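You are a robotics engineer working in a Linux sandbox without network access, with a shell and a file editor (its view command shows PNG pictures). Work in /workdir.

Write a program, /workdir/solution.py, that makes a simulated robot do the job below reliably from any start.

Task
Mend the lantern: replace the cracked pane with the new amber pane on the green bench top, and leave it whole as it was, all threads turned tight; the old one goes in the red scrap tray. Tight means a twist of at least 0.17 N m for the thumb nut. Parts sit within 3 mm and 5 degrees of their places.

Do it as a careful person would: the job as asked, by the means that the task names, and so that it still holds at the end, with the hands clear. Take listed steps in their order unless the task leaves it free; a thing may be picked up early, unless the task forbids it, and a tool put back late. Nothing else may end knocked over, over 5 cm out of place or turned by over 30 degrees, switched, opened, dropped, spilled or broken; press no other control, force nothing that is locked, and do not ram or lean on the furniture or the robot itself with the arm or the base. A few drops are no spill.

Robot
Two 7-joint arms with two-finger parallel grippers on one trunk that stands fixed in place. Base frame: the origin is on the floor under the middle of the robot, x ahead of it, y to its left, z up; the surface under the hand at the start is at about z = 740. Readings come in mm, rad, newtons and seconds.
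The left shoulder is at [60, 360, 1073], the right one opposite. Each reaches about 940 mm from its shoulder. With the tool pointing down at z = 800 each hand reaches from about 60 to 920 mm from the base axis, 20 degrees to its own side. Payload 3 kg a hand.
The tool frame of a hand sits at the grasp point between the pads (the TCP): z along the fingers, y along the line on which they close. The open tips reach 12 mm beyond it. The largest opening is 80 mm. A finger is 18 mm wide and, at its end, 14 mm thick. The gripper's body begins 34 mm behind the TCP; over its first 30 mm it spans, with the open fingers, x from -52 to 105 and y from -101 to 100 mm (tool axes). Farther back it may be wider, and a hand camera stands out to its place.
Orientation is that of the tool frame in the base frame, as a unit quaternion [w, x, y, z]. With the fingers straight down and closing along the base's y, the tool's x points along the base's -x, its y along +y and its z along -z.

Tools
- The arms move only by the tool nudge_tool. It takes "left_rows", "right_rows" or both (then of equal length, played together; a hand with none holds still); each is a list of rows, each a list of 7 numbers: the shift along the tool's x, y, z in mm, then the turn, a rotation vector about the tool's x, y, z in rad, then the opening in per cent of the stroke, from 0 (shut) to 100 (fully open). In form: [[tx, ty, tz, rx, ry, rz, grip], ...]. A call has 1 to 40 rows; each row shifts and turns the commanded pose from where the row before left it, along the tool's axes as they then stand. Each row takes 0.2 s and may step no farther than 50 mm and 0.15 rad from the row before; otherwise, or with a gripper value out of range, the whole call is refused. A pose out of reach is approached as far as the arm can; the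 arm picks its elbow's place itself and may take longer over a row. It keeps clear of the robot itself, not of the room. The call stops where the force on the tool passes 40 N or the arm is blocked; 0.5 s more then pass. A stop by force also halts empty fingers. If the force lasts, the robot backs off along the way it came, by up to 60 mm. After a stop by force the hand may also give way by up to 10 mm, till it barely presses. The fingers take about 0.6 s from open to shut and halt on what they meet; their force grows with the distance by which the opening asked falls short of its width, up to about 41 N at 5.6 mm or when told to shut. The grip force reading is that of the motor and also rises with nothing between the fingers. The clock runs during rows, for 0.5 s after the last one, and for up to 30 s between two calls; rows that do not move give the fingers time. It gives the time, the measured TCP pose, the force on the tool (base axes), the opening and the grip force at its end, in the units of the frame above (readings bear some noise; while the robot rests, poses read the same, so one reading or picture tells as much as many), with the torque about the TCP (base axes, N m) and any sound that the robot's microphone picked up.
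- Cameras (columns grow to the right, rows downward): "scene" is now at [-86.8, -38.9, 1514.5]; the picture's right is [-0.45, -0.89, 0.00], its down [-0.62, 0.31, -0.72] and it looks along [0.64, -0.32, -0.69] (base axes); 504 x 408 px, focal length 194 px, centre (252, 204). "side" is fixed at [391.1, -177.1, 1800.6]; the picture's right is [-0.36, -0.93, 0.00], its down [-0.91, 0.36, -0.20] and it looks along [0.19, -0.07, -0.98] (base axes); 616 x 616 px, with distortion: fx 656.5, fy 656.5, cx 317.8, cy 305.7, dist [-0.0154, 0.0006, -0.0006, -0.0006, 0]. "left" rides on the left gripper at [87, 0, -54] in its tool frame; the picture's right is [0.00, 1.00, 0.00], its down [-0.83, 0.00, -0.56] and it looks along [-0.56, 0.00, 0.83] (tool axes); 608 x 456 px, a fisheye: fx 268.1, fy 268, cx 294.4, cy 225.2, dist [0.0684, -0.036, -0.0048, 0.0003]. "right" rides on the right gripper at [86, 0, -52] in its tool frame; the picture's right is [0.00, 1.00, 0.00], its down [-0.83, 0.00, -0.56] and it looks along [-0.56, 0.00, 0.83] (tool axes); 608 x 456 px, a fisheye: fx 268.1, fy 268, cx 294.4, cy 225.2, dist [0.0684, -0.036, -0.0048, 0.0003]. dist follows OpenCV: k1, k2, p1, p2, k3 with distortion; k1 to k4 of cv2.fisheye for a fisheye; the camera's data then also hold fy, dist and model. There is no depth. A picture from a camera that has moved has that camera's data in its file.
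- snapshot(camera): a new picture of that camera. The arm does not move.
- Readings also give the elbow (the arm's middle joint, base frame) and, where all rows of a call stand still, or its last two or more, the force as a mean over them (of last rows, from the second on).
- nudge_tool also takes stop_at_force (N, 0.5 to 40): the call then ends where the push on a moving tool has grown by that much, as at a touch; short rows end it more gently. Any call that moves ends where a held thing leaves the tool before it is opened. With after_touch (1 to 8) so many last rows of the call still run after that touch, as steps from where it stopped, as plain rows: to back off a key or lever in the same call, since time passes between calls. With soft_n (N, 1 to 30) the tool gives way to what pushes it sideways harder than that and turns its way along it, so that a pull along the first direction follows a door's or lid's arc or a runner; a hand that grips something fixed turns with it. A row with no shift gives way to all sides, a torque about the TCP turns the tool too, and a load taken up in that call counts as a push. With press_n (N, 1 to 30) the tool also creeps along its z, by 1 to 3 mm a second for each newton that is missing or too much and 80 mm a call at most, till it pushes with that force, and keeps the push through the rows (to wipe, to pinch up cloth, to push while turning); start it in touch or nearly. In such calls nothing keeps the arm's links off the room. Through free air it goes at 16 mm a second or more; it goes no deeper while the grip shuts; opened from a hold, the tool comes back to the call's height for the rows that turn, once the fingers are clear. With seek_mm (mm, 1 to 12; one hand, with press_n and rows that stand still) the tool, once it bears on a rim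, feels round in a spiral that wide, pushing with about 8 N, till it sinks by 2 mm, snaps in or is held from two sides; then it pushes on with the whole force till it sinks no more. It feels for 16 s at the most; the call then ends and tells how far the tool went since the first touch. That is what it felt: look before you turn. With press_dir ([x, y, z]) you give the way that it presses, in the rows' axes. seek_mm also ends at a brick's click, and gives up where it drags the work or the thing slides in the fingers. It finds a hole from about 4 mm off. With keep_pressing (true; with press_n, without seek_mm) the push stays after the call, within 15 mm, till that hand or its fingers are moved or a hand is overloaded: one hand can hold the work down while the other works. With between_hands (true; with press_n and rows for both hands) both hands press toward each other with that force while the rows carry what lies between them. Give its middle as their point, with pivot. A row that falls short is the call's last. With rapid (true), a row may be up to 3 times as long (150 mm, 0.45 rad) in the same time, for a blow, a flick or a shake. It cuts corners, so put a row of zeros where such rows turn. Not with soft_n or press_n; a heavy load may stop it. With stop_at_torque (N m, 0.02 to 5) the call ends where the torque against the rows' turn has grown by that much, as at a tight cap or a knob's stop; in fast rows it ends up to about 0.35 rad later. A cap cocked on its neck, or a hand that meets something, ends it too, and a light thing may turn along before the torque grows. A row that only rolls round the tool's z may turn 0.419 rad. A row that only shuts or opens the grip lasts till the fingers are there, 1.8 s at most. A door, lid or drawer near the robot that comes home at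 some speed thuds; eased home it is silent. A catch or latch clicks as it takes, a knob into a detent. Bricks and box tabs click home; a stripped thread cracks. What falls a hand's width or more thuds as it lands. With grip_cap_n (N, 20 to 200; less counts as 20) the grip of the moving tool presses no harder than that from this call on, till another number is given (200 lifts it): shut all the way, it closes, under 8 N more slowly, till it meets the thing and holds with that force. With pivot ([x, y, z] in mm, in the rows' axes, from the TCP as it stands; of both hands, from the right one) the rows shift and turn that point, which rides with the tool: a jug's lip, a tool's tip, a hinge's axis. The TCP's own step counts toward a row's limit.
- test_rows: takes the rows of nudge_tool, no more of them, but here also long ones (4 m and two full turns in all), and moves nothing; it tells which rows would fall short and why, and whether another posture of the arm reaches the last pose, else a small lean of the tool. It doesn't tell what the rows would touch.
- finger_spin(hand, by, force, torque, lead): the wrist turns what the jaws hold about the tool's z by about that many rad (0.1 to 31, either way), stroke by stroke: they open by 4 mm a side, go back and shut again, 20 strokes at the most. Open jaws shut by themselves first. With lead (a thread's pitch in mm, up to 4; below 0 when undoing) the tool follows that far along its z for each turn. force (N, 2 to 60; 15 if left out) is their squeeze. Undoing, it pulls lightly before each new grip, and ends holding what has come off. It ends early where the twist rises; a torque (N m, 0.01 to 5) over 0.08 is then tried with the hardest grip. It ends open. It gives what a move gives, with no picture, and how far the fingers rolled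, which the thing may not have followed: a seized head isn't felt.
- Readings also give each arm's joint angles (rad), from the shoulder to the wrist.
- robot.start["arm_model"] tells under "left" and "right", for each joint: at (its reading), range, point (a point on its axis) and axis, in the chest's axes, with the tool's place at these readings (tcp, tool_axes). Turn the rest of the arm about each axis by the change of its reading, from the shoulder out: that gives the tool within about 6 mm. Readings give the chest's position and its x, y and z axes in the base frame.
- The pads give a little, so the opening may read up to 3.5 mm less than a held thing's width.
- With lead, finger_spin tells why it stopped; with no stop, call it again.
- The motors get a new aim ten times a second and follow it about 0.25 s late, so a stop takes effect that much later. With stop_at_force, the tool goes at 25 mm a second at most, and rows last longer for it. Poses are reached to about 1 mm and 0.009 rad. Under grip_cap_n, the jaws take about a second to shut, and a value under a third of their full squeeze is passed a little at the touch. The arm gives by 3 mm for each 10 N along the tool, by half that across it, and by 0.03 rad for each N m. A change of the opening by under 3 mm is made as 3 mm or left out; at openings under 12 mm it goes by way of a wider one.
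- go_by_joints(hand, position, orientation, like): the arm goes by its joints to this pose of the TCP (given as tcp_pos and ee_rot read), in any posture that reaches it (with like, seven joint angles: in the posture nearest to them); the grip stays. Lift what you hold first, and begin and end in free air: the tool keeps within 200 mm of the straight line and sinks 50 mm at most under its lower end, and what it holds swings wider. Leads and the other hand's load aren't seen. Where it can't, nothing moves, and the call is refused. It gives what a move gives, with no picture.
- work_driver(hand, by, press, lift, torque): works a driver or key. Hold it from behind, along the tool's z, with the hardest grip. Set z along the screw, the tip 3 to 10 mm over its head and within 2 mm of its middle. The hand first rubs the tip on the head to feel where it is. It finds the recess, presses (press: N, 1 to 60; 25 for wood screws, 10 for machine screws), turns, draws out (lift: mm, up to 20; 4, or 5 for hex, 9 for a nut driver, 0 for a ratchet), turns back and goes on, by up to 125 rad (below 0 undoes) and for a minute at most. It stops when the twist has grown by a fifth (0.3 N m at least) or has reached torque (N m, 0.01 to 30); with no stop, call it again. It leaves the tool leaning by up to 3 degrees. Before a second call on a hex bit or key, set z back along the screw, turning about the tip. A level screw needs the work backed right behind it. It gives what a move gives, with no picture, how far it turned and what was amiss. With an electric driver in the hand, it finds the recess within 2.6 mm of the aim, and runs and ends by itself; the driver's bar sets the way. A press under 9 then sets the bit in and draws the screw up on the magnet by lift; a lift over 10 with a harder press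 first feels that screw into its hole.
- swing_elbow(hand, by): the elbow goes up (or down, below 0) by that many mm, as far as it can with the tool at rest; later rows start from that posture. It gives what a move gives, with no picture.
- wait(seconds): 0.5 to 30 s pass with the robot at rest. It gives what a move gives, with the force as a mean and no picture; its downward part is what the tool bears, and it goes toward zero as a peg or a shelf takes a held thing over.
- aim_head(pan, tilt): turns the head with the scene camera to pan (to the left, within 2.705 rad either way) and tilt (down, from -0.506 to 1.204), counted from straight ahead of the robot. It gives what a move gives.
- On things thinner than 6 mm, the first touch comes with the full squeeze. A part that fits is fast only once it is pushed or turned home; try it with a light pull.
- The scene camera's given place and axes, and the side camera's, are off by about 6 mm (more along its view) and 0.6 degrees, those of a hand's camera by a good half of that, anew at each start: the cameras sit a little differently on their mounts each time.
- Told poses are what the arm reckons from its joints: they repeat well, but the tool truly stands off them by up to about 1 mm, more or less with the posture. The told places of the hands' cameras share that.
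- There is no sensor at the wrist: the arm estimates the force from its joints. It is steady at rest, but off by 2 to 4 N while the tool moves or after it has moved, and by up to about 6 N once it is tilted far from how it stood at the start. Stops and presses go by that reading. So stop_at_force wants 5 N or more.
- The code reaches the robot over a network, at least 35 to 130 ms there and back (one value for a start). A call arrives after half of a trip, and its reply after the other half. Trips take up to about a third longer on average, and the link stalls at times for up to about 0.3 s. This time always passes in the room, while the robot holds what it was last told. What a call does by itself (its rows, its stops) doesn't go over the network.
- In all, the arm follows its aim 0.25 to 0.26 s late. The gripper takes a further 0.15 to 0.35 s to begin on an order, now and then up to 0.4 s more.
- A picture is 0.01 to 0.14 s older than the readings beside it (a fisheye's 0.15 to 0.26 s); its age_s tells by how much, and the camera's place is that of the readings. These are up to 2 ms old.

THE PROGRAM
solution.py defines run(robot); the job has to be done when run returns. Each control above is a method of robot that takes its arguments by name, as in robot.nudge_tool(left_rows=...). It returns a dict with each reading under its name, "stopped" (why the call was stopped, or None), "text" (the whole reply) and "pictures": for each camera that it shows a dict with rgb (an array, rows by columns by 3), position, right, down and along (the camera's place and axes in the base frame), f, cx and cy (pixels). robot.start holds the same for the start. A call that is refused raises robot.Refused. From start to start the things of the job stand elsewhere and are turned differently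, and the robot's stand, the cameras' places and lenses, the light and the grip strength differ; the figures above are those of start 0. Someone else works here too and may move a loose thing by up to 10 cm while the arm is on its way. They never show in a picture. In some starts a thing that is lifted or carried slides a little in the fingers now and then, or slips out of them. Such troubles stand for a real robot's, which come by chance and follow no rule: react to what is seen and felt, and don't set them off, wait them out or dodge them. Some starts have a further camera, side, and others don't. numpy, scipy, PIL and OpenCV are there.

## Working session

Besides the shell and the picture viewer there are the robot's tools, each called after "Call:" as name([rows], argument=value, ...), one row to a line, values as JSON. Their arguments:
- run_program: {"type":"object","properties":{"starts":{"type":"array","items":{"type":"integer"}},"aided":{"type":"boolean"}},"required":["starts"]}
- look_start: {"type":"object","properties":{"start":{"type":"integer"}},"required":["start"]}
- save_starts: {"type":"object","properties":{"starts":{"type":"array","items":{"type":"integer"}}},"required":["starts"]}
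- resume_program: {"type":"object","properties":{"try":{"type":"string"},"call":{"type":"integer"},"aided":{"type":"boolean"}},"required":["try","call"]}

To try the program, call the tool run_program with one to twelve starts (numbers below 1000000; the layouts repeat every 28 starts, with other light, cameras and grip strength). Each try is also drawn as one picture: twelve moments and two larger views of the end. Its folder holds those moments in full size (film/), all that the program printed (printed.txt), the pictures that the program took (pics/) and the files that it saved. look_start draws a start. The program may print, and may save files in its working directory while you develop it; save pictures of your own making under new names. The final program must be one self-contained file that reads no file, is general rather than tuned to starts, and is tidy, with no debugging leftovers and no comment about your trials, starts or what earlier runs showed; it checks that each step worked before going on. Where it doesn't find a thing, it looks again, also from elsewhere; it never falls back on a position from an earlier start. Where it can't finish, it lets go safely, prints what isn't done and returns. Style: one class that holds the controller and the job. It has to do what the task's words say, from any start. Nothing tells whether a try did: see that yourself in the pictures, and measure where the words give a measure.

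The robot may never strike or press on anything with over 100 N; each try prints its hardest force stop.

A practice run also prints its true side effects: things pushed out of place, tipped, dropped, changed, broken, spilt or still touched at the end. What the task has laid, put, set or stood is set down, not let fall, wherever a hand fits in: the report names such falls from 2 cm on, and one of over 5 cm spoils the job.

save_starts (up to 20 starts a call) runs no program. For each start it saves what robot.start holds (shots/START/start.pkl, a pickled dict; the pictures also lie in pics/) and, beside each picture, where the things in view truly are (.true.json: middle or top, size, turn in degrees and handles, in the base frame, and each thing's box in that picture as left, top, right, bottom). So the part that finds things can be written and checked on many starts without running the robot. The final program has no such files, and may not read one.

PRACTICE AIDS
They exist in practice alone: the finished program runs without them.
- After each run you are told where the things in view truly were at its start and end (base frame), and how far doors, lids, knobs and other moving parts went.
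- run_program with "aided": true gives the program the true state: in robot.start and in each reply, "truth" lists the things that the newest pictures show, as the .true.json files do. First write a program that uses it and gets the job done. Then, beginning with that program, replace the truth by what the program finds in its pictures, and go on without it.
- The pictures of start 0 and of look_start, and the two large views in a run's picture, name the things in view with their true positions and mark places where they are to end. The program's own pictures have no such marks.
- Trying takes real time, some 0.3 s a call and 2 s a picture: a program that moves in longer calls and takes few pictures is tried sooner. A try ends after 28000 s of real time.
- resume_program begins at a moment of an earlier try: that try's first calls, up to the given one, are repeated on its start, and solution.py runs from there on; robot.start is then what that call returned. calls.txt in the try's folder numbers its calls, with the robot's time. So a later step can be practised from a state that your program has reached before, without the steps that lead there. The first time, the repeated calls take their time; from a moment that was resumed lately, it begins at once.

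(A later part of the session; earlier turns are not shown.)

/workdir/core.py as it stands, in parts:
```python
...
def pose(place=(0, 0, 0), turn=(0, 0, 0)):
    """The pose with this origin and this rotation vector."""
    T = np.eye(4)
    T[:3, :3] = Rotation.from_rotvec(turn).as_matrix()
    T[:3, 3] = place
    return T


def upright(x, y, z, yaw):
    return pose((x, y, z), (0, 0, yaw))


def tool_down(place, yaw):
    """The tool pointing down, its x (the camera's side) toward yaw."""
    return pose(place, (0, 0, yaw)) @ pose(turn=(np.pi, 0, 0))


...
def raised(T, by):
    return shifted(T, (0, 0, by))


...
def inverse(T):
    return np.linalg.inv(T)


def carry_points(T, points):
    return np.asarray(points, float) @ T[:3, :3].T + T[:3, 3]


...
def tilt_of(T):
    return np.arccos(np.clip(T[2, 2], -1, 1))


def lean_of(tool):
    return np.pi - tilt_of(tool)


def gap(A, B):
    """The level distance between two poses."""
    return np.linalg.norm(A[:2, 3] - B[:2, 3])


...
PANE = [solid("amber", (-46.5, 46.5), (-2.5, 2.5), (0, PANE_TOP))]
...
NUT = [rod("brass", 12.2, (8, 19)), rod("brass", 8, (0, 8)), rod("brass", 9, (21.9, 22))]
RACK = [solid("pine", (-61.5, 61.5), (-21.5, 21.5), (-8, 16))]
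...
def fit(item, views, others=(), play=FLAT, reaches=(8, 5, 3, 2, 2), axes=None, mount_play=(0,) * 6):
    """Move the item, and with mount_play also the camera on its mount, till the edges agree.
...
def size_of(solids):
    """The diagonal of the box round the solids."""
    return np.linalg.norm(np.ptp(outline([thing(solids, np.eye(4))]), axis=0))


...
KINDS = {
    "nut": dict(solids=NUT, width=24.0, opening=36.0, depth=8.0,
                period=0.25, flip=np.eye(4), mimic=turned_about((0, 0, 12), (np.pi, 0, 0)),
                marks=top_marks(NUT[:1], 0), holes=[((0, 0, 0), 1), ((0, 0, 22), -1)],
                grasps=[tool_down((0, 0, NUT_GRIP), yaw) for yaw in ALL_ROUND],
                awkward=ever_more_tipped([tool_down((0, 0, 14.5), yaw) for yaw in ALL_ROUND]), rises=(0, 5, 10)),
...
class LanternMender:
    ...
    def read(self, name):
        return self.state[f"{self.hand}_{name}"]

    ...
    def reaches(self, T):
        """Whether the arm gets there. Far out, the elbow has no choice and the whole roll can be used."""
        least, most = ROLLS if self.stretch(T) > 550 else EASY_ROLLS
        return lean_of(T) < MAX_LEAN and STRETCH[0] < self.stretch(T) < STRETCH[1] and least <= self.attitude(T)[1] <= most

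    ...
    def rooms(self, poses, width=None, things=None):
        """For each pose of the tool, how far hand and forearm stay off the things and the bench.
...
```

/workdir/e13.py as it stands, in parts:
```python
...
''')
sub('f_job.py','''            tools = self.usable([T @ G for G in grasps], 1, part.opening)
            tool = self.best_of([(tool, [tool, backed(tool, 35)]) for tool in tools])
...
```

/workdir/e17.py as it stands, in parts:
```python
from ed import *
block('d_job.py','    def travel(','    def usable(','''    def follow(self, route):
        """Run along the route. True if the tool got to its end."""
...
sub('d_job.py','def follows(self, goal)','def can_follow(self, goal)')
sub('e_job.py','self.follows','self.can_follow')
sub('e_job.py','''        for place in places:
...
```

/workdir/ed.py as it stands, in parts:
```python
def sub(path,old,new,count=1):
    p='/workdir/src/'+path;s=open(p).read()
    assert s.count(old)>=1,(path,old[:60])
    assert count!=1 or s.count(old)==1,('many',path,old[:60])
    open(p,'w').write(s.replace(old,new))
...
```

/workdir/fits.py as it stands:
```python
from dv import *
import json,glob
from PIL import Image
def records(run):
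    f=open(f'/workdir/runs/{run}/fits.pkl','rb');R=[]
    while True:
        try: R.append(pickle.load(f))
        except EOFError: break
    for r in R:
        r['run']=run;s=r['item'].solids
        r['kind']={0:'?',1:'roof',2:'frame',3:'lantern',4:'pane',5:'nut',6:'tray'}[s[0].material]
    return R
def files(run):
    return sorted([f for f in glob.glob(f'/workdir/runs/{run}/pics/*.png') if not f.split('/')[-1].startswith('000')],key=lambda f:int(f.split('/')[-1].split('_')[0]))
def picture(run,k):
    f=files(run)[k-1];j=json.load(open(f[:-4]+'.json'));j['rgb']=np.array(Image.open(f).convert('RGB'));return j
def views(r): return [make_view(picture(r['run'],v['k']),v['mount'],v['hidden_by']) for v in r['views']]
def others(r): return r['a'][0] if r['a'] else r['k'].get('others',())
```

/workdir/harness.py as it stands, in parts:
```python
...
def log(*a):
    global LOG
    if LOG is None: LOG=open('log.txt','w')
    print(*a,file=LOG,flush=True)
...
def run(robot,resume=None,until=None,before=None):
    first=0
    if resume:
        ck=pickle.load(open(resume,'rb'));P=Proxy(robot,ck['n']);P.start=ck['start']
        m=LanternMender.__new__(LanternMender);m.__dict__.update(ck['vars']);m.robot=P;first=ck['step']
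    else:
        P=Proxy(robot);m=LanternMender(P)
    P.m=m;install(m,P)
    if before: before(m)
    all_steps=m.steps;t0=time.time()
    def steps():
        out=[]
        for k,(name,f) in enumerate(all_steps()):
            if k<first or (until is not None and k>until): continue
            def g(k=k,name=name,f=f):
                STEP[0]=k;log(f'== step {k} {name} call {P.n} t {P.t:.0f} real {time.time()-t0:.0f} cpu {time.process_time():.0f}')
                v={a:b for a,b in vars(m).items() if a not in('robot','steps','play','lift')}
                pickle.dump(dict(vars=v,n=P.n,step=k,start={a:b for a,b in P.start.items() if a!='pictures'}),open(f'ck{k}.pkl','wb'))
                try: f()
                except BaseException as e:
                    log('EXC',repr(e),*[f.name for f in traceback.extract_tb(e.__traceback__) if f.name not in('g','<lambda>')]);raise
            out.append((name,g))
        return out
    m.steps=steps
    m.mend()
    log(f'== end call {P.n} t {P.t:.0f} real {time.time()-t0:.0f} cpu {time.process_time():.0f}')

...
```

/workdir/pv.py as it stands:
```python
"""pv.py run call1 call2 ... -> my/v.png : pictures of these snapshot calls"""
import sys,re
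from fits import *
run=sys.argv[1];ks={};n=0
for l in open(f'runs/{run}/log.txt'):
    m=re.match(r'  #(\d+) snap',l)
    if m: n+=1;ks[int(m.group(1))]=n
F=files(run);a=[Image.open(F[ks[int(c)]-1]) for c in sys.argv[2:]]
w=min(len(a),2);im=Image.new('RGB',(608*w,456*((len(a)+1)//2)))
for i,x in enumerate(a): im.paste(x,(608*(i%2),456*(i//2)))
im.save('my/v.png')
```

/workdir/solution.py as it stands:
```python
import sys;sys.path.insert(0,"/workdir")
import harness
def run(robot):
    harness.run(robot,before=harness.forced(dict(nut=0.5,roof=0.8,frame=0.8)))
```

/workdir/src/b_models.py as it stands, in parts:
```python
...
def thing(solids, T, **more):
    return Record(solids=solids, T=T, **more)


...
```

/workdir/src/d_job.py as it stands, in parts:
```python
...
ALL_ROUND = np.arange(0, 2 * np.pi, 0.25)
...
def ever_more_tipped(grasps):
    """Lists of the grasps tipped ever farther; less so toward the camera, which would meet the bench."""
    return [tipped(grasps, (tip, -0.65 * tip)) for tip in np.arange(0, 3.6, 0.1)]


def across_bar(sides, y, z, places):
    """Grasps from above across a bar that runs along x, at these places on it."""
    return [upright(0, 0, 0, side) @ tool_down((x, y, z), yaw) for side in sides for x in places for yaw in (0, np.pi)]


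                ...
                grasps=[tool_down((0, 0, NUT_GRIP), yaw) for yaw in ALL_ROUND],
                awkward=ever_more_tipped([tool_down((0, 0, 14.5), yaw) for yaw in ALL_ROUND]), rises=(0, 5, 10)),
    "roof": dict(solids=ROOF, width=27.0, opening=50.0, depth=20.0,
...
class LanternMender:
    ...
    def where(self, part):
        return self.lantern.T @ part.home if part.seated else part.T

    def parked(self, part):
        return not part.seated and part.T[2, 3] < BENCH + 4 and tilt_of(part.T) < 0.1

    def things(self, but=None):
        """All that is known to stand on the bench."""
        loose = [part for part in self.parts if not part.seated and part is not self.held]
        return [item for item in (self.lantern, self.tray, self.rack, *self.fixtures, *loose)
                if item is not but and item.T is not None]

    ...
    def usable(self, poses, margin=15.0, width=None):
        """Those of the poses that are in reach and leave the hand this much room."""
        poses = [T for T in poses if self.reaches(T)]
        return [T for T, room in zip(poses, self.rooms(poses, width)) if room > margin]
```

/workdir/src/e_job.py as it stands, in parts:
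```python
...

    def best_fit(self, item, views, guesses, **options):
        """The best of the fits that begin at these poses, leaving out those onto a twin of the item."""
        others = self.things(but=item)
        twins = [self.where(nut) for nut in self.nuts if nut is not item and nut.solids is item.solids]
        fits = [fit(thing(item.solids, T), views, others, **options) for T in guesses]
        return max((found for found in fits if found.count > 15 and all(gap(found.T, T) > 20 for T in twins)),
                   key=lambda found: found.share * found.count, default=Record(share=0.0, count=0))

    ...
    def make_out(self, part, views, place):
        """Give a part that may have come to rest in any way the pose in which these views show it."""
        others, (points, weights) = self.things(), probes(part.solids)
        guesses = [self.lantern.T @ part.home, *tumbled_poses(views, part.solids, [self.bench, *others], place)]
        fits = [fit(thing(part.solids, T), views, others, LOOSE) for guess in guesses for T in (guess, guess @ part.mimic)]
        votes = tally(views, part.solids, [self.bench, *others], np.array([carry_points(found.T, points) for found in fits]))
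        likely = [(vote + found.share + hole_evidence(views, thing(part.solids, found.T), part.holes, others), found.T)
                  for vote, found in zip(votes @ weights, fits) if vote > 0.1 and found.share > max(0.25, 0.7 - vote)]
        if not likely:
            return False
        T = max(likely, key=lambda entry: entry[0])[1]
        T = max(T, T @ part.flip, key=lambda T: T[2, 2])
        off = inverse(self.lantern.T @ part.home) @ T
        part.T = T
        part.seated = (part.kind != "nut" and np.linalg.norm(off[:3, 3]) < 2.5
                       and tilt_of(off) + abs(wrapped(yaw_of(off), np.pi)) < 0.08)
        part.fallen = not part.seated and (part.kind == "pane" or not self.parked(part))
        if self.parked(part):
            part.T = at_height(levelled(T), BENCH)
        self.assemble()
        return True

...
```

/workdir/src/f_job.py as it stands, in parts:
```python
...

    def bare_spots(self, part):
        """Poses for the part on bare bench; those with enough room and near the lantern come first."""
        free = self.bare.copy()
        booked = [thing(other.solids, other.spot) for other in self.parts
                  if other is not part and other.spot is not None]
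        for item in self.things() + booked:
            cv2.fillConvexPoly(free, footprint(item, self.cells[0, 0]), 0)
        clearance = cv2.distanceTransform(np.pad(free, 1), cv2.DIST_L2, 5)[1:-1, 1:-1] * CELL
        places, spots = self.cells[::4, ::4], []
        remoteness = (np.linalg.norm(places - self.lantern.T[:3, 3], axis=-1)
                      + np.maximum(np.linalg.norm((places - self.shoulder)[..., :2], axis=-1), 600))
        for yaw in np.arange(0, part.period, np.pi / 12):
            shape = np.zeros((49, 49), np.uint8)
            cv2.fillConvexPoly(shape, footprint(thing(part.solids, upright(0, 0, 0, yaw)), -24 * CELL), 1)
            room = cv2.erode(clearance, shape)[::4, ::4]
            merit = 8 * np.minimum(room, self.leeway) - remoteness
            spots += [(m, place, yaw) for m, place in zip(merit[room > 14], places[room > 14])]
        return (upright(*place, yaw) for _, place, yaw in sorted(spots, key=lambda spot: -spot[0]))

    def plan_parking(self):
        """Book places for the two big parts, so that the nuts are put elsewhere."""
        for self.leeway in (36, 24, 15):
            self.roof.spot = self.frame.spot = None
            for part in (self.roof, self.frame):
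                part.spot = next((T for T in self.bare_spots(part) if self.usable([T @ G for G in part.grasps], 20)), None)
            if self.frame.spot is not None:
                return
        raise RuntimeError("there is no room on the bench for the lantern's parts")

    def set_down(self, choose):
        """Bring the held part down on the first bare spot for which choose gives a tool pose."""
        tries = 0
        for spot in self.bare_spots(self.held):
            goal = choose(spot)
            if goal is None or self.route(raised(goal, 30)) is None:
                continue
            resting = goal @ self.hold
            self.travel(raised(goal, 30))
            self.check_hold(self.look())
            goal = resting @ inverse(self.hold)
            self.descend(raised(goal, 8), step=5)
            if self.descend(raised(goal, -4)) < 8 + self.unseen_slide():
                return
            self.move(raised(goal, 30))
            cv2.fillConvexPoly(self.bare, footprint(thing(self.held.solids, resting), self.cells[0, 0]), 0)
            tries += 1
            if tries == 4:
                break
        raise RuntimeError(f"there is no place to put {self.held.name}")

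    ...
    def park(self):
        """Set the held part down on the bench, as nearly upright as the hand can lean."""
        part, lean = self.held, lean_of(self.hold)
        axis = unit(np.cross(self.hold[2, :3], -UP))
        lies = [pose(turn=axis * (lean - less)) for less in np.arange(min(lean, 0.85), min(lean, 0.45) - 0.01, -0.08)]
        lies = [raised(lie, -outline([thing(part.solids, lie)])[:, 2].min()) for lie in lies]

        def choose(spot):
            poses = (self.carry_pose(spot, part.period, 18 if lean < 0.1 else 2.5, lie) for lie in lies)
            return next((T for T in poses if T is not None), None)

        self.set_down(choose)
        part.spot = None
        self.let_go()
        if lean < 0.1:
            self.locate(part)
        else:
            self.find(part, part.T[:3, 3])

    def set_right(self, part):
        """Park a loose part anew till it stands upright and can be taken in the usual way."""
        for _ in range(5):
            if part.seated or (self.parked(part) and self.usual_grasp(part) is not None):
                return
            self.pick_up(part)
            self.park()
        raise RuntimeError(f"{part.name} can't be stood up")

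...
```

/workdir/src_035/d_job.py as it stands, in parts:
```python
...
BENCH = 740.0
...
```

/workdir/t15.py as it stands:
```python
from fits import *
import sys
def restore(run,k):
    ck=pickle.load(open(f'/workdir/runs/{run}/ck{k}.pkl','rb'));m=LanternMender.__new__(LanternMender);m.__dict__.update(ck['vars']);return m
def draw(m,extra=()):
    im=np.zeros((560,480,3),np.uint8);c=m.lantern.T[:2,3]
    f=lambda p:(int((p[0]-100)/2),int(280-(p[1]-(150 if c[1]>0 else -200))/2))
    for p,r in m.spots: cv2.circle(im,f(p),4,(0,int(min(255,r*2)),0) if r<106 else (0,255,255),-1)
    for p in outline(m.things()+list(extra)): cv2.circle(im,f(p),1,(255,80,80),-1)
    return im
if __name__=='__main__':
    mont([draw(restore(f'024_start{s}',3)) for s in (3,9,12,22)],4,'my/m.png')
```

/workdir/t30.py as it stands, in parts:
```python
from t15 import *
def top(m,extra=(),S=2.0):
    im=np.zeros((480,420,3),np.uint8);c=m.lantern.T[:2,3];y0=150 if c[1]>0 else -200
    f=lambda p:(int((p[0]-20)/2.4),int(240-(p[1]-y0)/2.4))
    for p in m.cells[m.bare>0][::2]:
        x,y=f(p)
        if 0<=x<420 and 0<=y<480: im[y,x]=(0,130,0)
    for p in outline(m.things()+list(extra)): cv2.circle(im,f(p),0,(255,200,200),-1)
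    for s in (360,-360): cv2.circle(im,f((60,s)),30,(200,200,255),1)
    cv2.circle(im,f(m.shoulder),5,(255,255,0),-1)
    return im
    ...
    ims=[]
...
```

```bash
cd /workdir && awk '/#460 /{p=1} /#560 /{p=0} p' runs/048_start4/log.txt | grep -v "snap\|fit white\|sightings" | grep -v '^  #[0-9]* \[[0-9]*\] [0-9]*  p\[[-0-9., ]* \(1039\|1040\|1041\)' | cut -c1-170 | head -80
python - <<'E'
from t30 import *
m=restore('048_start4',10);cv2.imwrite('my/m.png',cv2.resize(top(m),None,fx=1.5,fy=1.5))
E
```

```text
    MADE nut 4 [483.6, 320.4, 751.5] yaw115 tilt84 seated0 best (2.04, 1.19) TRUE [([583.0, 366.0, 871.0], -30.0, 0), ([484.0, 321.0, 752.0], -78.0, 85)]
 > take a thumb nut
    awkward tip1.90 lean0.47 cam0.42 G[-2.12  9.71 15.6 ] stretch306 cpu2.3
  #463 [947] 12  p[471.0, 320.9, 793.5] F[-0.5, -1.6, 0.8] Mz0.21 w36.3 q7 -2.581
  #464 [948] 2  p[475.4, 321.3, 786.9] F[-0.1, -1.7, 1.5] Mz0.12 w36.3 q7 -2.51
  #465 [949] 6 {'stop_at_force': 6} p[475.4, 321.3, 786.9] F[-0.2, -1.7, 1.5] Mz0.12 w36.3 q7 -2.51
  #466 [950] 1  p[460.3, 320.0, 818.0] F[1.5, -0.8, 0.6] Mz0.03 w36.3 q7 -2.555
 > find a thumb nut 
  #467 [959] 34  p[446.6, 322.8, 1064.7] F[0.1, -0.9, 0.5] Mz-0.02 w36.3 q7 -0.724
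  #475 [979] 25  p[456.6, 324.7, 850.2] F[-0.2, -1.4, 0.8] Mz-0.05 w36.3 q7 -0.826
  #477 [983] 15  p[478.6, 293.0, 910.4] F[0.4, -0.8, -0.1] Mz-0.1 w36.3 q7 0.656
  #479 [989] 25  p[488.9, 441.5, 849.9] F[-0.3, -2.2, 1.6] Mz-0.03 w36.3 q7 -2.428
  #481 [993] 18  p[516.3, 326.6, 910.5] F[0.0, -1.0, 0.2] Mz-0.05 w36.3 q7 -3.217
    MADE nut 4 [485.0, 319.5, 751.7] yaw-127 tilt81 seated0 best (1.61, 1.1) TRUE [([583.0, 366.0, 871.0], -30.0, 0), ([484.0, 321.0, 752.0], -78.0, 85)]
    awkward tip0.90 lean0.51 cam-0.49 G[ 2.46  4.28 15.31] stretch313 cpu0.4
  #485 [1003] 27  p[470.4, 334.1, 788.0] F[-0.8, -2.7, 0.2] Mz0.09 w36.3 q7 -2.257
  #486 [1004] 2  p[473.8, 330.7, 779.5] F[-0.4, -2.0, 1.1] Mz0.1 w36.3 q7 -2.274
  #487 [1006] 6 {'stop_at_force': 6} p[482.6, 322.2, 756.9] F[0.1, -1.5, 0.8] Mz0.24 w36.3 q7 -2.276
  #488 [1007] 1  p[482.7, 322.2, 756.7] F[0.4, -1.8, 0.6] Mz0.23 w26.2 q7 -2.276
 > lift
  #489 [1009] 5  p[482.2, 322.2, 792.8] F[0.0, -1.7, -0.2] Mz-0.06 w26.2 q7 -2.224
 > park
  #501 [1029] 30  p[474.0, 304.2, 785.5] F[-0.5, -1.0, 1.8] Mz-0.02 w26.2 q7 -3.145
 > check_hold 
    fit nut 1v share 0.27 n9 (476.8,306.3,769.6 yaw157.5 tilt3.1) moved[-0.21 -0.14 -0.26] err[ 0.26 -0.31 -2.43] 41.5 tilt111
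    fit nut 1v share 0.27 n9 (476.7,306.2,770.8 yaw157.5 tilt3.1) moved[-0.33 -0.24  0.93] err[ 0.15 -0.42 -1.24] 41.5 tilt111
    fit nut 1v share 0.36 n12 (476.5,305.9,766.0 yaw157.5 tilt3.1) moved[-0.51 -0.5   0.2 ] err[-0.04 -0.68 -5.97] 41.5 tilt111
    fit nut 1v share 0.34 n13 (476.7,306.0,762.5 yaw157.5 tilt3.1) moved[-0.36 -0.45  0.64] err[ 0.12 -0.63 -9.53] 41.5 tilt111
    fit nut 1v share 0.24 n10 (476.7,306.1,758.3 yaw157.5 tilt3.1) moved[-0.38 -0.36  0.49] err[  0.1   -0.54 -13.68] 41.5 tilt111
    hold [-9.24  0.29 13.19] [0.905, -0.56, -1.873]
  #503 [1031] 5 {'stop_at_force': 6} p[473.7, 302.6, 764.1] F[-0.1, -1.0, 0.7] Mz0.04 w26.2 q7 -3.114
  #504 [1033] 7 {'stop_at_force': 6} p[473.8, 303.0, 756.9] F[-0.2, -1.6, 0.9] Mz0.1 w26.2 q7 -3.119 row 7: force
  #505 [1034] 3 {'stop_at_force': 6} p[473.7, 303.1, 756.9] F[0.3, -0.2, 0.6] Mz0.14 w26.2 q7 -3.11 row 3: force
 > let_go
  #506 [1035] 1  p[473.7, 303.1, 756.8] F[-0.1, -0.2, 0.8] Mz0.09 w36.2 q7 -3.117
  #507 [1037] 6  p[473.6, 303.4, 791.5] F[0.3, 0.0, 0.8] Mz0.12 w36.2 q7 -3.126
 > find a thumb nut 
  #516 [1065] 25  p[440.1, 310.1, 851.2] F[-0.2, -1.3, 1.2] Mz0.05 w36.2 q7 -0.874
  #518 [1069] 15  p[461.2, 277.6, 850.6] F[-1.2, -0.3, 0.6] Mz-0.14 w36.2 q7 0.592
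  #520 [1075] 25  p[477.9, 425.5, 851.5] F[-1.1, -1.9, 0.5] Mz0.02 w36.2 q7 -2.578
  #522 [1079] 17  p[499.6, 308.5, 910.3] F[-0.4, -2.2, 0.2] Mz-0.1 w36.2 q7 -3.459
    MADE nut 4 [472.3, 309.2, 751.6] yaw-148 tilt91 seated0 best (2.02, 1.16) TRUE [([583.0, 366.0, 871.0], -30.0, 0), ([473.0, 310.0, 752.0], -147.0, 90)]
 > take a thumb nut
    awkward tip1.75 lean0.23 cam-0.17 G[-1.22 -9.92 14.35] stretch313 cpu1.8
  #526 [1089] 22  p[466.5, 308.2, 795.6] F[0.3, -0.7, 0.7] Mz0.04 w36.2 q7 -2.11
  #527 [1090] 2  p[468.6, 307.7, 786.5] F[-0.4, -0.1, -0.2] Mz0.0 w36.2 q7 -2.128
  #528 [1092] 6 {'stop_at_force': 6} p[474.1, 306.8, 761.6] F[-0.8, -2.6, -0.1] Mz0.2 w36.2 q7 -2.168
  #529 [1093] 1  p[474.1, 306.8, 761.7] F[-0.8, -2.7, -0.1] Mz0.19 w24.0 q7 -2.168
 > lift
  #530 [1095] 8  p[474.0, 306.9, 821.0] F[0.0, -1.7, -0.2] Mz0.16 w24.0 q7 -2.026
 > park
  #533 [1100] 18  p[502.5, 338.1, 792.8] F[-0.3, 0.0, 1.4] Mz0.06 w24.0 q7 -1.78
 > check_hold 
    fit nut 1v share 0.16 n7 (491.8,338.4,778.1 yaw-100.9 tilt70.3) moved[-0.99  0.19 -0.73] err[-2.05 -1.45 -1.21] -2.9 tilt69
    fit nut 1v share 0.13 n6 (492.2,338.3,777.9 yaw-100.9 tilt70.3) moved[-0.52  0.13 -0.88] err[-1.58 -1.51 -1.35] -2.9 tilt69
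    fit nut 1v share 0.20 n9 (493.1,338.2,777.6 yaw-100.9 tilt70.3) moved[ 0.32 -0.    2.83] err[-0.74 -1.64 -1.65] -2.9 tilt69
    fit nut 1v share 0.19 n10 (493.4,338.1,771.0 yaw-100.9 tilt70.3) moved[ 0.68 -0.05  0.15] err[-0.38 -1.69 -8.32] -2.9 tilt69
    fit nut 1v share 0.11 n6 (492.8,338.2,767.5 yaw-100.9 tilt70.3) moved[0.04 0.01 0.67] err[ -1.02  -1.62 -11.8 ] -2.9 tilt69
    hold [15.36 -1.59  7.24] [-1.313, 1.363, -1.091]
  #535 [1102] 5 {'stop_at_force': 6} p[503.0, 337.3, 770.7] F[0.2, -2.4, 1.2] Mz0.07 w24.0 q7 -1.792
  #536 [1104] 7 {'stop_at_force': 6} p[502.6, 337.1, 763.0] F[-0.7, -0.2, 2.4] Mz0.06 w24.0 q7 -1.796 row 7: force
  #537 [1105] 3 {'stop_at_force': 6} p[502.5, 337.1, 763.0] F[-1.2, -0.5, 1.5] Mz0.09 w24.0 q7 -1.791 row 3: force
 > let_go
  #538 [1106] 1  p[502.5, 337.1, 762.9] F[-1.1, -0.8, 0.9] Mz0.09 w36.0 q7 -1.791
  #539 [1108] 6  p[501.9, 337.3, 797.4] F[1.0, 0.0, 1.0] Mz-0.12 w36.0 q7 -1.751
 > find a thumb nut 
  #548 [1132] 25  p[477.1, 332.3, 850.8] F[-1.9, -1.5, 0.5] Mz0.1 w36.0 q7 -0.412
  #550 [1135] 15  p[402.2, 323.9, 851.1] F[-0.2, -2.5, 1.2] Mz0.01 w36.0 q7 0.744
  #552 [1141] 25  p[406.6, 360.1, 850.6] F[-0.2, -1.3, 0.6] Mz0.06 w36.0 q7 -1.798
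  #554 [1146] 18  p[536.2, 336.2, 910.4] F[-1.2, -2.7, 0.2] Mz0.01 w36.0 q7 -2.84
    MADE nut 4 [506.3, 332.5, 751.1] yaw76 tilt87 seated0 best (1.77, 0.93) TRUE [([583.0, 366.0, 871.0], -30.0, 0), ([506.0, 333.0, 752.0], -103.0, 85)]
 > take a thumb nut
    awkward tip1.75 lean0.26 cam-0.22 G[ 4.22  9.06 14.94] stretch349 cpu2.1
  #558 [1158] 29  p[502.8, 338.4, 795.7] F[-0.6, -1.6, 0.8] Mz-0.03 w36.0 q7 -0.67
  #559 [1159] 2  p[504.7, 336.3, 786.1] F[-1.0, -2.0, 0.9] Mz0.1 w36.0 q7 -0.668
```

View /workdir/my/m.png

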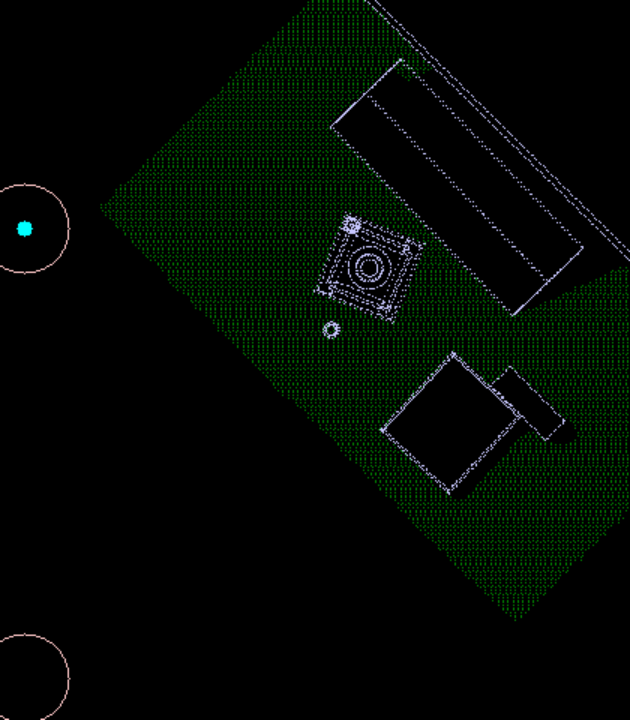

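```bash
cd /workdir && for f in runs/03[2-5]_*/log.txt runs/04[5-8]_*/log.txt; do awk -v f=$f '/== step/{s=$3} /fit .*moved/{ if(s>0){ match($0,/moved\[[^]]*\]/); t=substr($0,RSTART+6,RLENGTH-7); split(t,a," "); match($0,/err\[[^]]*\]/); e=substr($0,RSTART+4,RLENGTH-5); split(e,b," "); if (RSTART>0 && (b[1]^2+b[2]^2)>200 && !seen[s]++) print f,s,substr($0,1,150)}}' $f; done | sed 's/runs.//; s/.log.txt//' | head -20; grep -h MADE runs/04[78]_*/log.txt | grep -o "MADE [a-z]* [0-9] [F\[].*best ([-0-9., ]*)" | sed 's/\[.*best/ok/' | sort -t'(' -k2 | awk '{printf "%s:%s%s%s ", $2,($4=="ok"?"":"F"),$(NF-1),$NF}' | cut -c1-1500
```

```text
032_start20 6     fit pane 1v share 0.38 n90 (569.2,-578.8,748.0 yaw90.6 tilt0.0) moved[0.41 0.45 0.  ] err[-0.83 26.16  0.5 ] 0.6 tilt0
032_start20 8     fit roof 1v share 0.13 n26 (500.5,-56.6,740.0 yaw89.5 tilt0.1) moved[-2.75 -0.89 -0.  ] err[ 11.52 -71.65  -0.04] -1.5 tilt0
032_start24 6     fit pane 1v share 0.16 n43 (951.1,-74.9,748.0 yaw-44.5 tilt0.0) moved[ 8.82 -5.11  0.  ] err[ 49.14 -49.94   0.5 ] 0.5 tilt0
033_start1 6     fit pane 1v share 0.31 n80 (619.6,-527.7,748.0 yaw90.3 tilt0.0) moved[-0.32  1.41  0.  ] err[-0.43 27.27  0.5 ] 0.3 tilt0
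033_start1 9     fit nut 1v share 0.00 n0 (408.7,-257.2,739.7 yaw-140.3 tilt0.1) moved[0. 0. 0.] err[-3.29 57.79 -0.31] 18.7 tilt0
033_start2 5     fit tray 1v share 0.17 n61 (469.8,-418.3,740.0 yaw-134.0 tilt0.0) moved[-2.06  0.26  0.  ] err[-7.22 21.67  0.5 ] -2.0 tilt0
033_start2 7     fit frame 1v share 0.11 n37 (486.4,-647.0,740.0 yaw94.8 tilt0.2) moved[-1.42  7.06  0.02] err[ 69.39 -17.05  -0.03] -0.2 tilt0
033_start20 6     fit pane 1v share 0.37 n86 (569.2,-578.3,748.0 yaw90.4 tilt0.0) moved[0.88 1.08 0.  ] err[-0.79 26.69  0.5 ] 0.4 tilt0
033_start9 5     fit tray 1v share 0.18 n59 (759.3,-167.6,740.0 yaw-135.0 tilt0.0) moved[ 2.94 -2.57  0.  ] err[-18.65   2.42   0.5 ] 0.0 tilt0
034_start13 5     fit tray 1v share 0.13 n38 (751.0,-158.5,740.0 yaw-132.7 tilt0.0) moved[-5.22  5.    0.  ] err[-27.04  11.45   0.5 ] 2.3 tilt0
034_start16 2     fit white lantern 1v share 0.18 n93 (433.9,-296.3,740.0 yaw-7.9 tilt0.0) moved[-0.7   1.87  0.  ] err[-93.09  19.73   0.  ] 8.1 tilt0
034_start17 8     fit roof 1v share 0.00 n0 (538.1,368.0,740.3 yaw-45.3 tilt0.1) moved[0. 0. 0.] err[ 69.02 -35.95   0.26] -0.3 tilt0
034_start19 5     fit tray 1v share 0.26 n118 (650.9,149.7,740.0 yaw-121.5 tilt0.0) moved[-2.53 -1.8   0.  ] err[-9.06 21.65  0.5 ] -0.5 tilt0
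034_start19 7     fit white lantern 1v share 0.24 n79 (577.9,255.4,740.0 yaw35.1 tilt0.0) moved[2.86 0.93 0.  ] err[ 59.86 -83.56   0.  ] 0.1 tilt0
034_start25 3     fit roof 1v share 0.04 n8 (586.2,-426.7,740.0 yaw59.4 tilt0.0) moved[-7.04 -1.95  0.  ] err[ 161.16 -171.71 -114.  ] 19.4 tilt0
034_start5 2     fit white lantern 1v share 0.23 n148 (615.2,178.5,740.0 yaw138.2 tilt0.0) moved[ 0.05 -0.9   0.  ] err[ 5.17 29.53  0.  ] 23.2 tilt0
034_start5 5     fit tray 1v share 0.15 n63 (689.0,-79.2,740.0 yaw-141.2 tilt0.0) moved[-1.46 -0.53  0.  ] err[-4.98 22.78  0.5 ] -1.2 tilt0
035_start10 6     fit pane 1v share 0.15 n10 (612.0,220.1,752.0 yaw-7.0 tilt0.0) moved[0.29 2.4  0.  ] err[ 45.03 -55.9    0.5 ] -0.0 tilt0
035_start12 5     fit tray 1v share 0.12 n51 (726.4,51.7,740.0 yaw-130.8 tilt0.0) moved[-1.34  0.02  0.  ] err[-6.56 21.68  0.5 ] 0.2 tilt0
035_start13 5     fit tray 1v share 0.19 n54 (752.1,-161.2,740.0 yaw-134.9 tilt0.0) moved[-4.01  4.71  0.  ] err[-25.91   8.82   0.5 ] 0.1 tilt0
nut:F(0.0,0.0) nut:F(0.0,0.0) nut:F(0.02,-0.18) nut:F(0.12,-0.12) nut:F(0.17,-0.26) nut:F(0.22,-0.2) nut:F(0.49,0.15) nut:F(0.51,0.04) nut:F(0.55,0.13) nut:F(0.55,0.16) nut:F(0.55,0.17) nut:F(0.6,-0.08) nut:F(0.6,0.08) nut:F(0.62,-0.1) nut:F(0.67,0.17) nut:F(0.7,0.04) frame:F(0.73,0.01) frame:F(0.8,0.08) nut:(0.8,0.31) frame:F(0.87,0.07) roof:(0.93,0.78) nut:(0.95,0.22) roof:(0.96,0.8) roof:(0.97,0.77) roof:(0.98,0.77) roof:(0.98,0.82) roof:(0.99,0.77) roof:(0.99,0.78) roof:(0.99,0.81) roof:(1.0,0.78) frame:(1.01,0.34) roof:(1.01,0.58) roof:(1.01,0.79) roof:(1.01,0.79) frame:(1.02,0.23) roof:(1.02,0.8) roof:(1.02,0.83) frame:(1.04,0.21) nut:(1.1,0.16) frame:(1.15,0.37) nut:(1.17,0.6) nut:(1.33,0.69) nut:(1.34,0.78) frame:(1.37,0.49) nut:(1.38,0.44) nut:(1.44,0.81) frame:(1.44,0.82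) nut:(1.5,0.77) roof:(1.53,0.71) nut:(1.53,0.93) roof:(1.59,0.8) roof:(1.6,0.71) nut:(1.61,1.1) nut:(1.62,0.98) roof:(1.63,0.79) frame:(1.63,0.88) roof:(1.64,0.88) nut:(1.64,1.03) nut:(1.65,0.85) roof:(1.66,0.94) nut:(1.69,0.95) nut:(1.69,1.0) frame:(1.7,0.87) roof:(1.71,0.83) roof:(1.71,0.89) frame:(1.71,0.9) frame:(1.76,1.06) nut:(1.77,0.93) frame:(1.78,0.99) frame:(1.82,0.99) frame:(1.83,1.0) frame:(1.83,1.01) frame:(1.83,1.01) frame:(1.83,1.02) frame:(1.84,0.99) frame:(1.84,1.01) frame:(1.84,1.03) nut:(1.85,0.99) frame:(1.85,1.01) frame:(1.85,1.02) nut:(1.86,1.0) frame:(1.86,1.01) nut:(1.87,1.0) nut:(1.87,1.09) nut:(1.9,1.0) nut:(1.92,1.04) nut:(1.94,1.05) nut:(2.0,1.14) nut:(2.02,1.16) nut:(2.0
```

```bash
cd /workdir && cat > e18.py <<'E'
from ed import *
sub('e_job.py','''                  for vote, found in zip(votes @ weights, fits) if vote > 0.1 and found.share > max(0.25, 0.7 - vote)]''',
'''                  for vote, found in zip(votes @ weights, fits)
                  if vote > 0.3 and found.share > max(0.25, 1.15 - vote) and not self.is_twin(part, found.T)]''')
sub('e_job.py','''        others = self.things(but=item)
        twins = [self.where(nut) for nut in self.nuts if nut is not item and nut.solids is item.solids]
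        fits = [fit(thing(item.solids, T), views, others, **options) for T in guesses]
        return max((found for found in fits if found.count > 15 and all(gap(found.T, T) > 20 for T in twins)),
''','''        fits = [fit(thing(item.solids, T), views, self.things(but=item), **options) for T in guesses]
        return max((found for found in fits if found.count > 15 and not self.is_twin(item, found.T)),
''')
sub('e_job.py','''    def best_fit(self, item''','''    def is_twin(self, item, T):
        """Whether what looks like the item at T is the other nut."""
        return any(gap(T, self.where(nut)) < 15 for nut in self.nuts if nut is not item and item.solids is NUT)

    def best_fit(self, item''')
sub('d_job.py','''        return not part.seated and part.T[2, 3] < BENCH + 4 and tilt_of(part.T) < 0.1''',
'''        """Whether the part stands upright and flat on the bench."""
        return not part.seated and part.T[2, 3] + tilt_of(part.T) * size_of(part.solids) / 2 < BENCH + 4''')
sub('d_job.py','''def across_bar(''','''def endwise(middle):
    """Grasps from all round on the two ends of a part."""
    return [upright(0, 0, middle, yaw) @ pose(turn=(side * np.pi / 2, 0, 0)) for yaw in ALL_ROUND for side in (-1, 1)]


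def across_bar(''')
sub('d_job.py','''awkward=ever_more_tipped([tool_down((0, 0, 14.5), yaw) for yaw in ALL_ROUND]), rises=(0, 5, 10)),''',
'''awkward=[*ever_more_tipped([tool_down((0, 0, 14.5), yaw) for yaw in ALL_ROUND]), endwise(11)],
                rises=(0, 5, 10)),''')
sub('f_job.py','''    def bare_spots(self, part):
        """Poses for the part on bare bench; those with enough room and near the lantern come first."""''',
'''    def bare_spots(self, part, leeway):
        """Poses for the part on bare bench; those with this much room and near the lantern come first."""''')
sub('f_job.py','np.minimum(room, self.leeway)','np.minimum(room, leeway)')
sub('f_job.py','''                part.spot = next((T for T in self.bare_spots(part) if self.usable([T @ G for G in part.grasps], 20)), None)''',
'''                spots = self.bare_spots(part, self.leeway)
                part.spot = next((T for T in spots if self.usable([T @ G for G in part.grasps], 20)), None)''')
sub('f_job.py','''        for spot in self.bare_spots(self.held):''','''        for spot in self.bare_spots(self.held, self.leeway if lean_of(self.hold) < 0.6 else 120):''')
sub('f_job.py','''        """Set the held part down on the bench, as nearly upright as the hand can lean."""''',
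'''        """Set the held part down on the bench: upright if the hand can lean that far, else on its side."""''')
sub('f_job.py','''        lies = [pose(turn=axis * (lean - less)) for less in np.arange(min(lean, 0.85), min(lean, 0.45) - 0.01, -0.08)]
''','''        tilts = np.unique(np.maximum(0 if lean < 1.3 else 1.5, lean - np.arange(0.45, 0.86, 0.08)))
        lies = [pose(turn=axis * tilt) for tilt in tilts]
''')
sub('f_job.py','''        for _ in range(5):
            if part.seated or (self.parked''','''        for _ in range(8):
            if part.seated or (self.parked''')
E
python e18.py && ./build.sh && cat build.sh && grep -n "== step" runs/048_start2/log.txt runs/048_start4/log.txt | tail -22 | cut -c1-120
```

```text
#!/bin/bash
cd /workdir; cat src/[a-z]_*.py > core.py
runs/048_start2/log.txt:1:== step 0 find the things call 0 t 0 real 0 cpu 0
runs/048_start2/log.txt:58:== step 1 take off the first nut call 29 t 49 real 68 cpu 10
runs/048_start2/log.txt:118:== step 1 take off the first nut call 71 t 184 real 246 cpu 23
runs/048_start4/log.txt:1:== step 0 find the things call 0 t 0 real 0 cpu 0
runs/048_start4/log.txt:59:== step 1 take off the first nut call 29 t 48 real 69 cpu 11
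runs/048_start4/log.txt:115:== step 2 take off the second nut call 64 t 151 real 205 cpu 13
runs/048_start4/log.txt:172:== step 3 take off the roof call 100 t 250 real 339 cpu 16
runs/048_start4/log.txt:201:== step 4 take off the frame call 114 t 272 real 364 cpu 17
runs/048_start4/log.txt:238:== step 4 take off the frame call 139 t 328 real 422 cpu 26
runs/048_start4/log.txt:240:== step 5 put the cracked pane in the tray call 139 t 328 real 422 cpu 26
runs/048_start4/log.txt:271:== step 6 put in the new pane call 162 t 372 real 463 cpu 28
runs/048_start4/log.txt:315:== step 7 put on the frame call 191 t 423 real 517 cpu 31
runs/048_start4/log.txt:362:== step 7 put on the frame call 217 t 479 real 571 cpu 40
runs/048_start4/log.txt:364:== step 8 put on the roof call 217 t 479 real 571 cpu 40
runs/048_start4/log.txt:399:== step 8 put on the roof call 240 t 537 real 617 cpu 47
runs/048_start4/log.txt:434:== step 9 screw on the first nut call 257 t 567 real 641 cpu 48
runs/048_start4/log.txt:481:== step 9 screw on the first nut call 283 t 622 real 691 cpu 55
runs/048_start4/log.txt:639:== step 10 screw on the second nut call 388 t 787 real 923 cpu 68
runs/048_start4/log.txt:677:== step 10 screw on the second nut call 413 t 842 real 967 cpu 74
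```

```bash
cd /workdir && python - <<'E'
s=open('harness.py').read()
s=s.replace("m.robot=P;first=ck['step']\n","m.robot=P;first=ck['step']\n        for p in m.parts:\n            s=p.solids;vars(p).update(KINDS[p.kind]);p.solids=PANE+RACK if len(s)>len(p.solids) else p.solids\n")
open('harness.py','w').write(s)
E
cat > rs.sh <<'E'
#!/bin/bash
# rs.sh run ck until [before-expr]
printf 'import sys;sys.path.insert(0,"/workdir")\nimport harness\nfrom harness import *\ndef run(robot):\n    harness.run(robot,resume="/workdir/runs/%s/ck%s.pkl",until=%s,before=%s)\n' $1 $2 $3 "${4:-None}" > /workdir/solution.py
grep "== step $2 " /workdir/runs/$1/log.txt | tail -1
E
chmod +x rs.sh; ./rs.sh 048_start2 1 1
```

```text
== step 1 take off the first nut call 71 t 184 real 246 cpu 23
```

Call:
resume_program(try="048_start2", call=71, aided=true)

```text
start 2: the program ran to its end; ended at 195 s after 2 calls; force stops 0; side effects: none; picture: runs/049_start2/film.png
truly, at the start (base frame, mm): white lantern middle [512.0, -215.0, 807.0], turned -75.0 degrees; amber pane middle [562.0, -202.0, 795.0], turned -75.0 degrees; amber pane middle [498.0, -165.0, 795.0], turned 15.0 degrees; amber pane middle [525.0, -266.0, 795.0], turned 15.0 degrees; amber pane middle [620.0, -555.0, 791.0], turned -90.0 degrees; lantern frame middle [512.0, -215.0, 847.0], turned -75.0 degrees; lantern roof middle [512.0, -215.0, 878.0], turned -75.0 degrees; thumb nut middle [448.0, -178.0, 871.0], turned -75.0 degrees; thumb nut middle [575.0, -252.0, 871.0], turned -75.0 degrees; cracked pane middle [461.0, -229.0, 795.0], turned -75.0 degrees; red scrap tray top [477.0, -440.0, 744.0], turned 138.0 degrees; red scrap tray middle [477.0, -440.0, 752.0], turned 138.0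 degrees; leaflet middle [712.0, -220.0, 885.0], turned -85.0 degrees
truly, at the end (base frame, mm): white lantern middle [510.0, -217.0, 807.0], turned -73.0 degrees; amber pane middle [560.0, -202.0, 795.0], turned -73.0 degrees; amber pane middle [495.0, -167.0, 795.0], turned 17.0 degrees; amber pane middle [620.0, -555.0, 791.0], turned -90.0 degrees; lantern frame middle [510.0, -217.0, 847.0], turned -73.0 degrees; lantern roof middle [510.0, -217.0, 878.0], turned -73.0 degrees; thumb nut middle [445.0, -182.0, 871.0], turned -73.0 degrees; thumb nut middle [638.0, -302.0, 752.0], turned 91.0 degrees; cracked pane middle [460.0, -232.0, 795.0], turned -73.0 degrees; red scrap tray top [477.0, -440.0, 744.0], turned 138.0 degrees; red scrap tray middle [477.0, -440.0, 752.0], turned 138.0 degrees
Stopped: a thumb nut lies where the fingers can't get round it. Not done: take off the first nut.
```

```bash
cd /workdir && grep -n "MADE" runs/048_start2/log.txt | cut -c1-200; grep "snap" runs/048_start2/log.txt | tail -4 | cut -c1-30; python pv.py 048_start2 65 67 69 71
python - <<'E'
from t30 import *
m=restore('048_start2',1);p=[n for n in m.nuts if not n.seated][0];vars(p).update(KINDS['nut'])
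T=p.T;print(T.round(2))
b=m.fixtures[0];print(carry_points(inverse(b.T),T[:3,3]+11*T[:3,2]), (inverse(b.T)@T)[:3,2])
for rise in (0,5,10):
    tools=[raised(T@G,rise) for G in p.awkward[-1]];tools=[t for t in tools if m.reaches(t)]
    print(rise,[(round(lean_of(t),2),round(t[2,0],2),round(a,1),round(b,1)) for t,a,b in zip(tools,m.rooms(tools,36),m.rooms(tools))])
E
```

```text
117:    MADE nut 3 [640.0, -299.6, 748.9] yaw-89 tilt89 seated0 best (1.38, 0.44) TRUE [([445.0, -182.0, 871.0], -73.0, 0), ([638.0, -302.0, 752.0], 91.0, 85)]
  #65 snap [thumb nut [638.0, 
  #67 snap [thumb nut [638.0, 
  #69 snap [thumb nut [638.0, 
  #71 snap [thumb nut [638.0, 
[[   0.02    0.03   -1.    651.04]
 [  -0.99   -0.14   -0.02 -299.36]
 [  -0.14    0.99    0.02  748.67]
 [   0.      0.      0.      1.  ]]
[ 74.709 -14.584   5.334] [-0.051 -0.97  -0.236]
0 [(np.float64(0.14), np.float64(-0.14), np.float64(-4.0), np.float64(-1.3)), (np.float64(0.12), np.float64(0.11), np.float64(-6.3), np.float64(-6.3)), (np.float64(0.36), np.float64(0.36), np.float64(-14.8), np.float64(-14.8)), (np.float64(0.61), np.float64(0.58), np.float64(-24.1), np.float64(-24.1)), (np.float64(0.86), np.float64(0.76), np.float64(-28.3), np.float64(-28.3)), (np.float64(0.67), np.float64(-0.62), np.float64(-19.8), np.float64(-19.8)), (np.float64(0.42), np.float64(-0.41), np.float64(-5.9), np.float64(-1.5)), (np.float64(0.17), np.float64(-0.17), np.float64(-4.3), np.float64(-1.0))]
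5 [(np.float64(0.14), np.float64(-0.14), np.float64(-1.4), np.float64(-1.4)), (np.float64(0.12), np.float64(0.11), np.float64(-5.3), np.float64(-5.3)), (np.float64(0.36), np.float64(0.36), np.float64(-16.3), np.float64(-16.3)), (np.float64(0.61), np.float64(0.58), np.float64(-24.1), np.float64(-24.1)), (np.float64(0.86), np.float64(0.76), np.float64(-24.4), np.float64(-24.4)), (np.float64(0.67), np.float64(-0.62), np.float64(-14.8), np.float64(-14.8)), (np.float64(0.42), np.float64(-0.41), np.float64(-1.2), np.float64(-1.2)), (np.float64(0.17), np.float64(-0.17), np.float64(-1.3), np.float64(-1.3))]
10 [(np.float64(0.14), np.float64(-0.14), np.float64(-1.3), np.float64(-0.5)), (np.float64(0.12), np.float64(0.11), np.float64(-4.3), np.float64(-4.3)), (np.float64(0.36), np.float64(0.36), np.float64(-14.5), np.float64(-14.5)), (np.float64(0.61), np.float64(0.58), np.float64(-23.6), np.float64(-23.6)), (np.float64(0.86), np.float64(0.76), np.float64(-24.6), np.float64(-24.6)), (np.float64(0.67), np.float64(-0.62), np.float64(-9.8), np.float64(-9.8)), (np.float64(0.42), np.float64(-0.41), np.float64(-1.4), np.float64(-0.8)), (np.float64(0.17), np.float64(-0.17), np.float64(-1.3), np.float64(-0.6))]
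```

View /workdir/my/v.png

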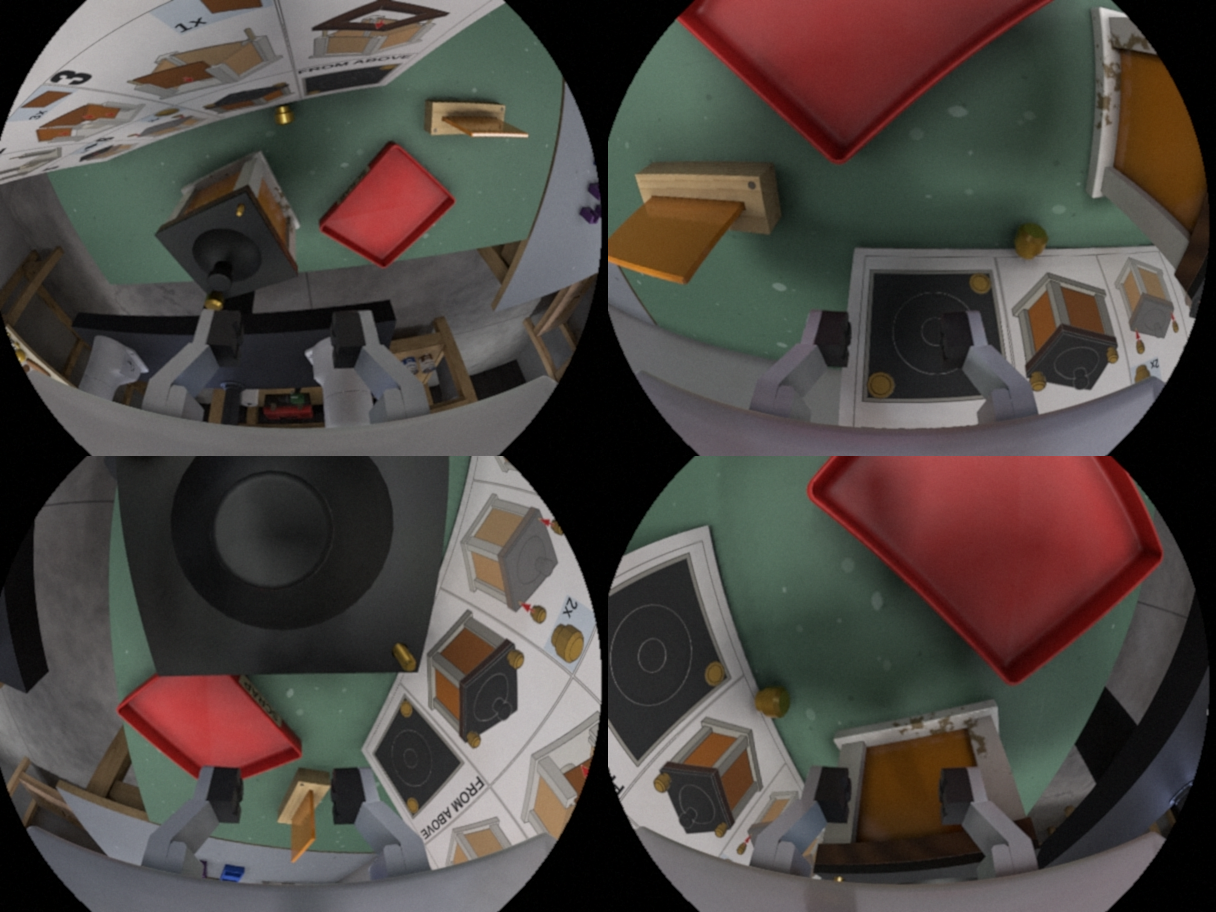

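```bash
cd /workdir && ./rs.sh 048_start4 10 10
```

```text
== step 10 screw on the second nut call 413 t 842 real 967 cpu 74
```

Call:
resume_program(try="048_start4", call=413, aided=true)

```text
start 4: the program ran to its end; ended at 1119 s after 152 calls; force stops 0; side effects: none; picture: runs/050_start4/film.png
truly, at the start (base frame, mm): white lantern middle [613.0, 298.0, 807.0], turned -113.0 degrees; amber pane middle [661.0, 278.0, 795.0], turned -113.0 degrees; amber pane middle [593.0, 250.0, 795.0], turned -23.0 degrees; amber pane middle [866.0, 81.0, 791.0], turned -45.0 degrees; lantern frame middle [613.0, 298.0, 847.0], turned -113.0 degrees; lantern roof middle [613.0, 298.0, 878.0], turned -113.0 degrees; thumb nut middle [585.0, 366.0, 871.0], turned -113.0 degrees; thumb nut middle [641.0, 230.0, 871.0], turned -113.0 degrees; cracked pane middle [565.0, 318.0, 795.0], turned -113.0 degrees; red scrap tray top [742.0, 50.0, 744.0], turned -133.0 degrees
truly, at the end (base frame, mm): white lantern middle [612.0, 297.0, 807.0], turned -113.0 degrees; amber pane middle [660.0, 277.0, 795.0], turned -113.0 degrees; amber pane middle [592.0, 249.0, 795.0], turned -23.0 degrees; amber pane middle [564.0, 317.0, 795.0], turned -113.0 degrees; lantern frame middle [612.0, 297.0, 847.0], turned -113.0 degrees; lantern roof middle [611.0, 296.0, 878.0], turned -113.0 degrees; thumb nut middle [584.0, 365.0, 871.0], turned -30.0 degrees; thumb nut middle [640.0, 229.0, 871.0], turned 55.0 degrees; cracked pane middle [741.0, 48.0, 746.0], turned -28.0 degrees; red scrap tray top [742.0, 50.0, 744.0], turned -133.0 degrees; leaflet middle [742.0, 419.0, 885.0], turned -46.0 degrees; red scrap tray middle [742.0, 50.0, 752.0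], turned -133.0 degrees
truly, parts that move: light switch rocker turns from -7 (shut) to 7 (open) degrees: 7 at the start, 7 to 7 on the way, 7 at the end
The lantern is mended.
```

```bash
cd /workdir && python sm.py 050 40
```

```text
start4 T2.70 L0.48 | 10#446:nut z751 e0.7 t91/90 q1.93 | T0.78 L0.81 | 10#482:nut z751 e1.1 t0/0 q1.96 
```

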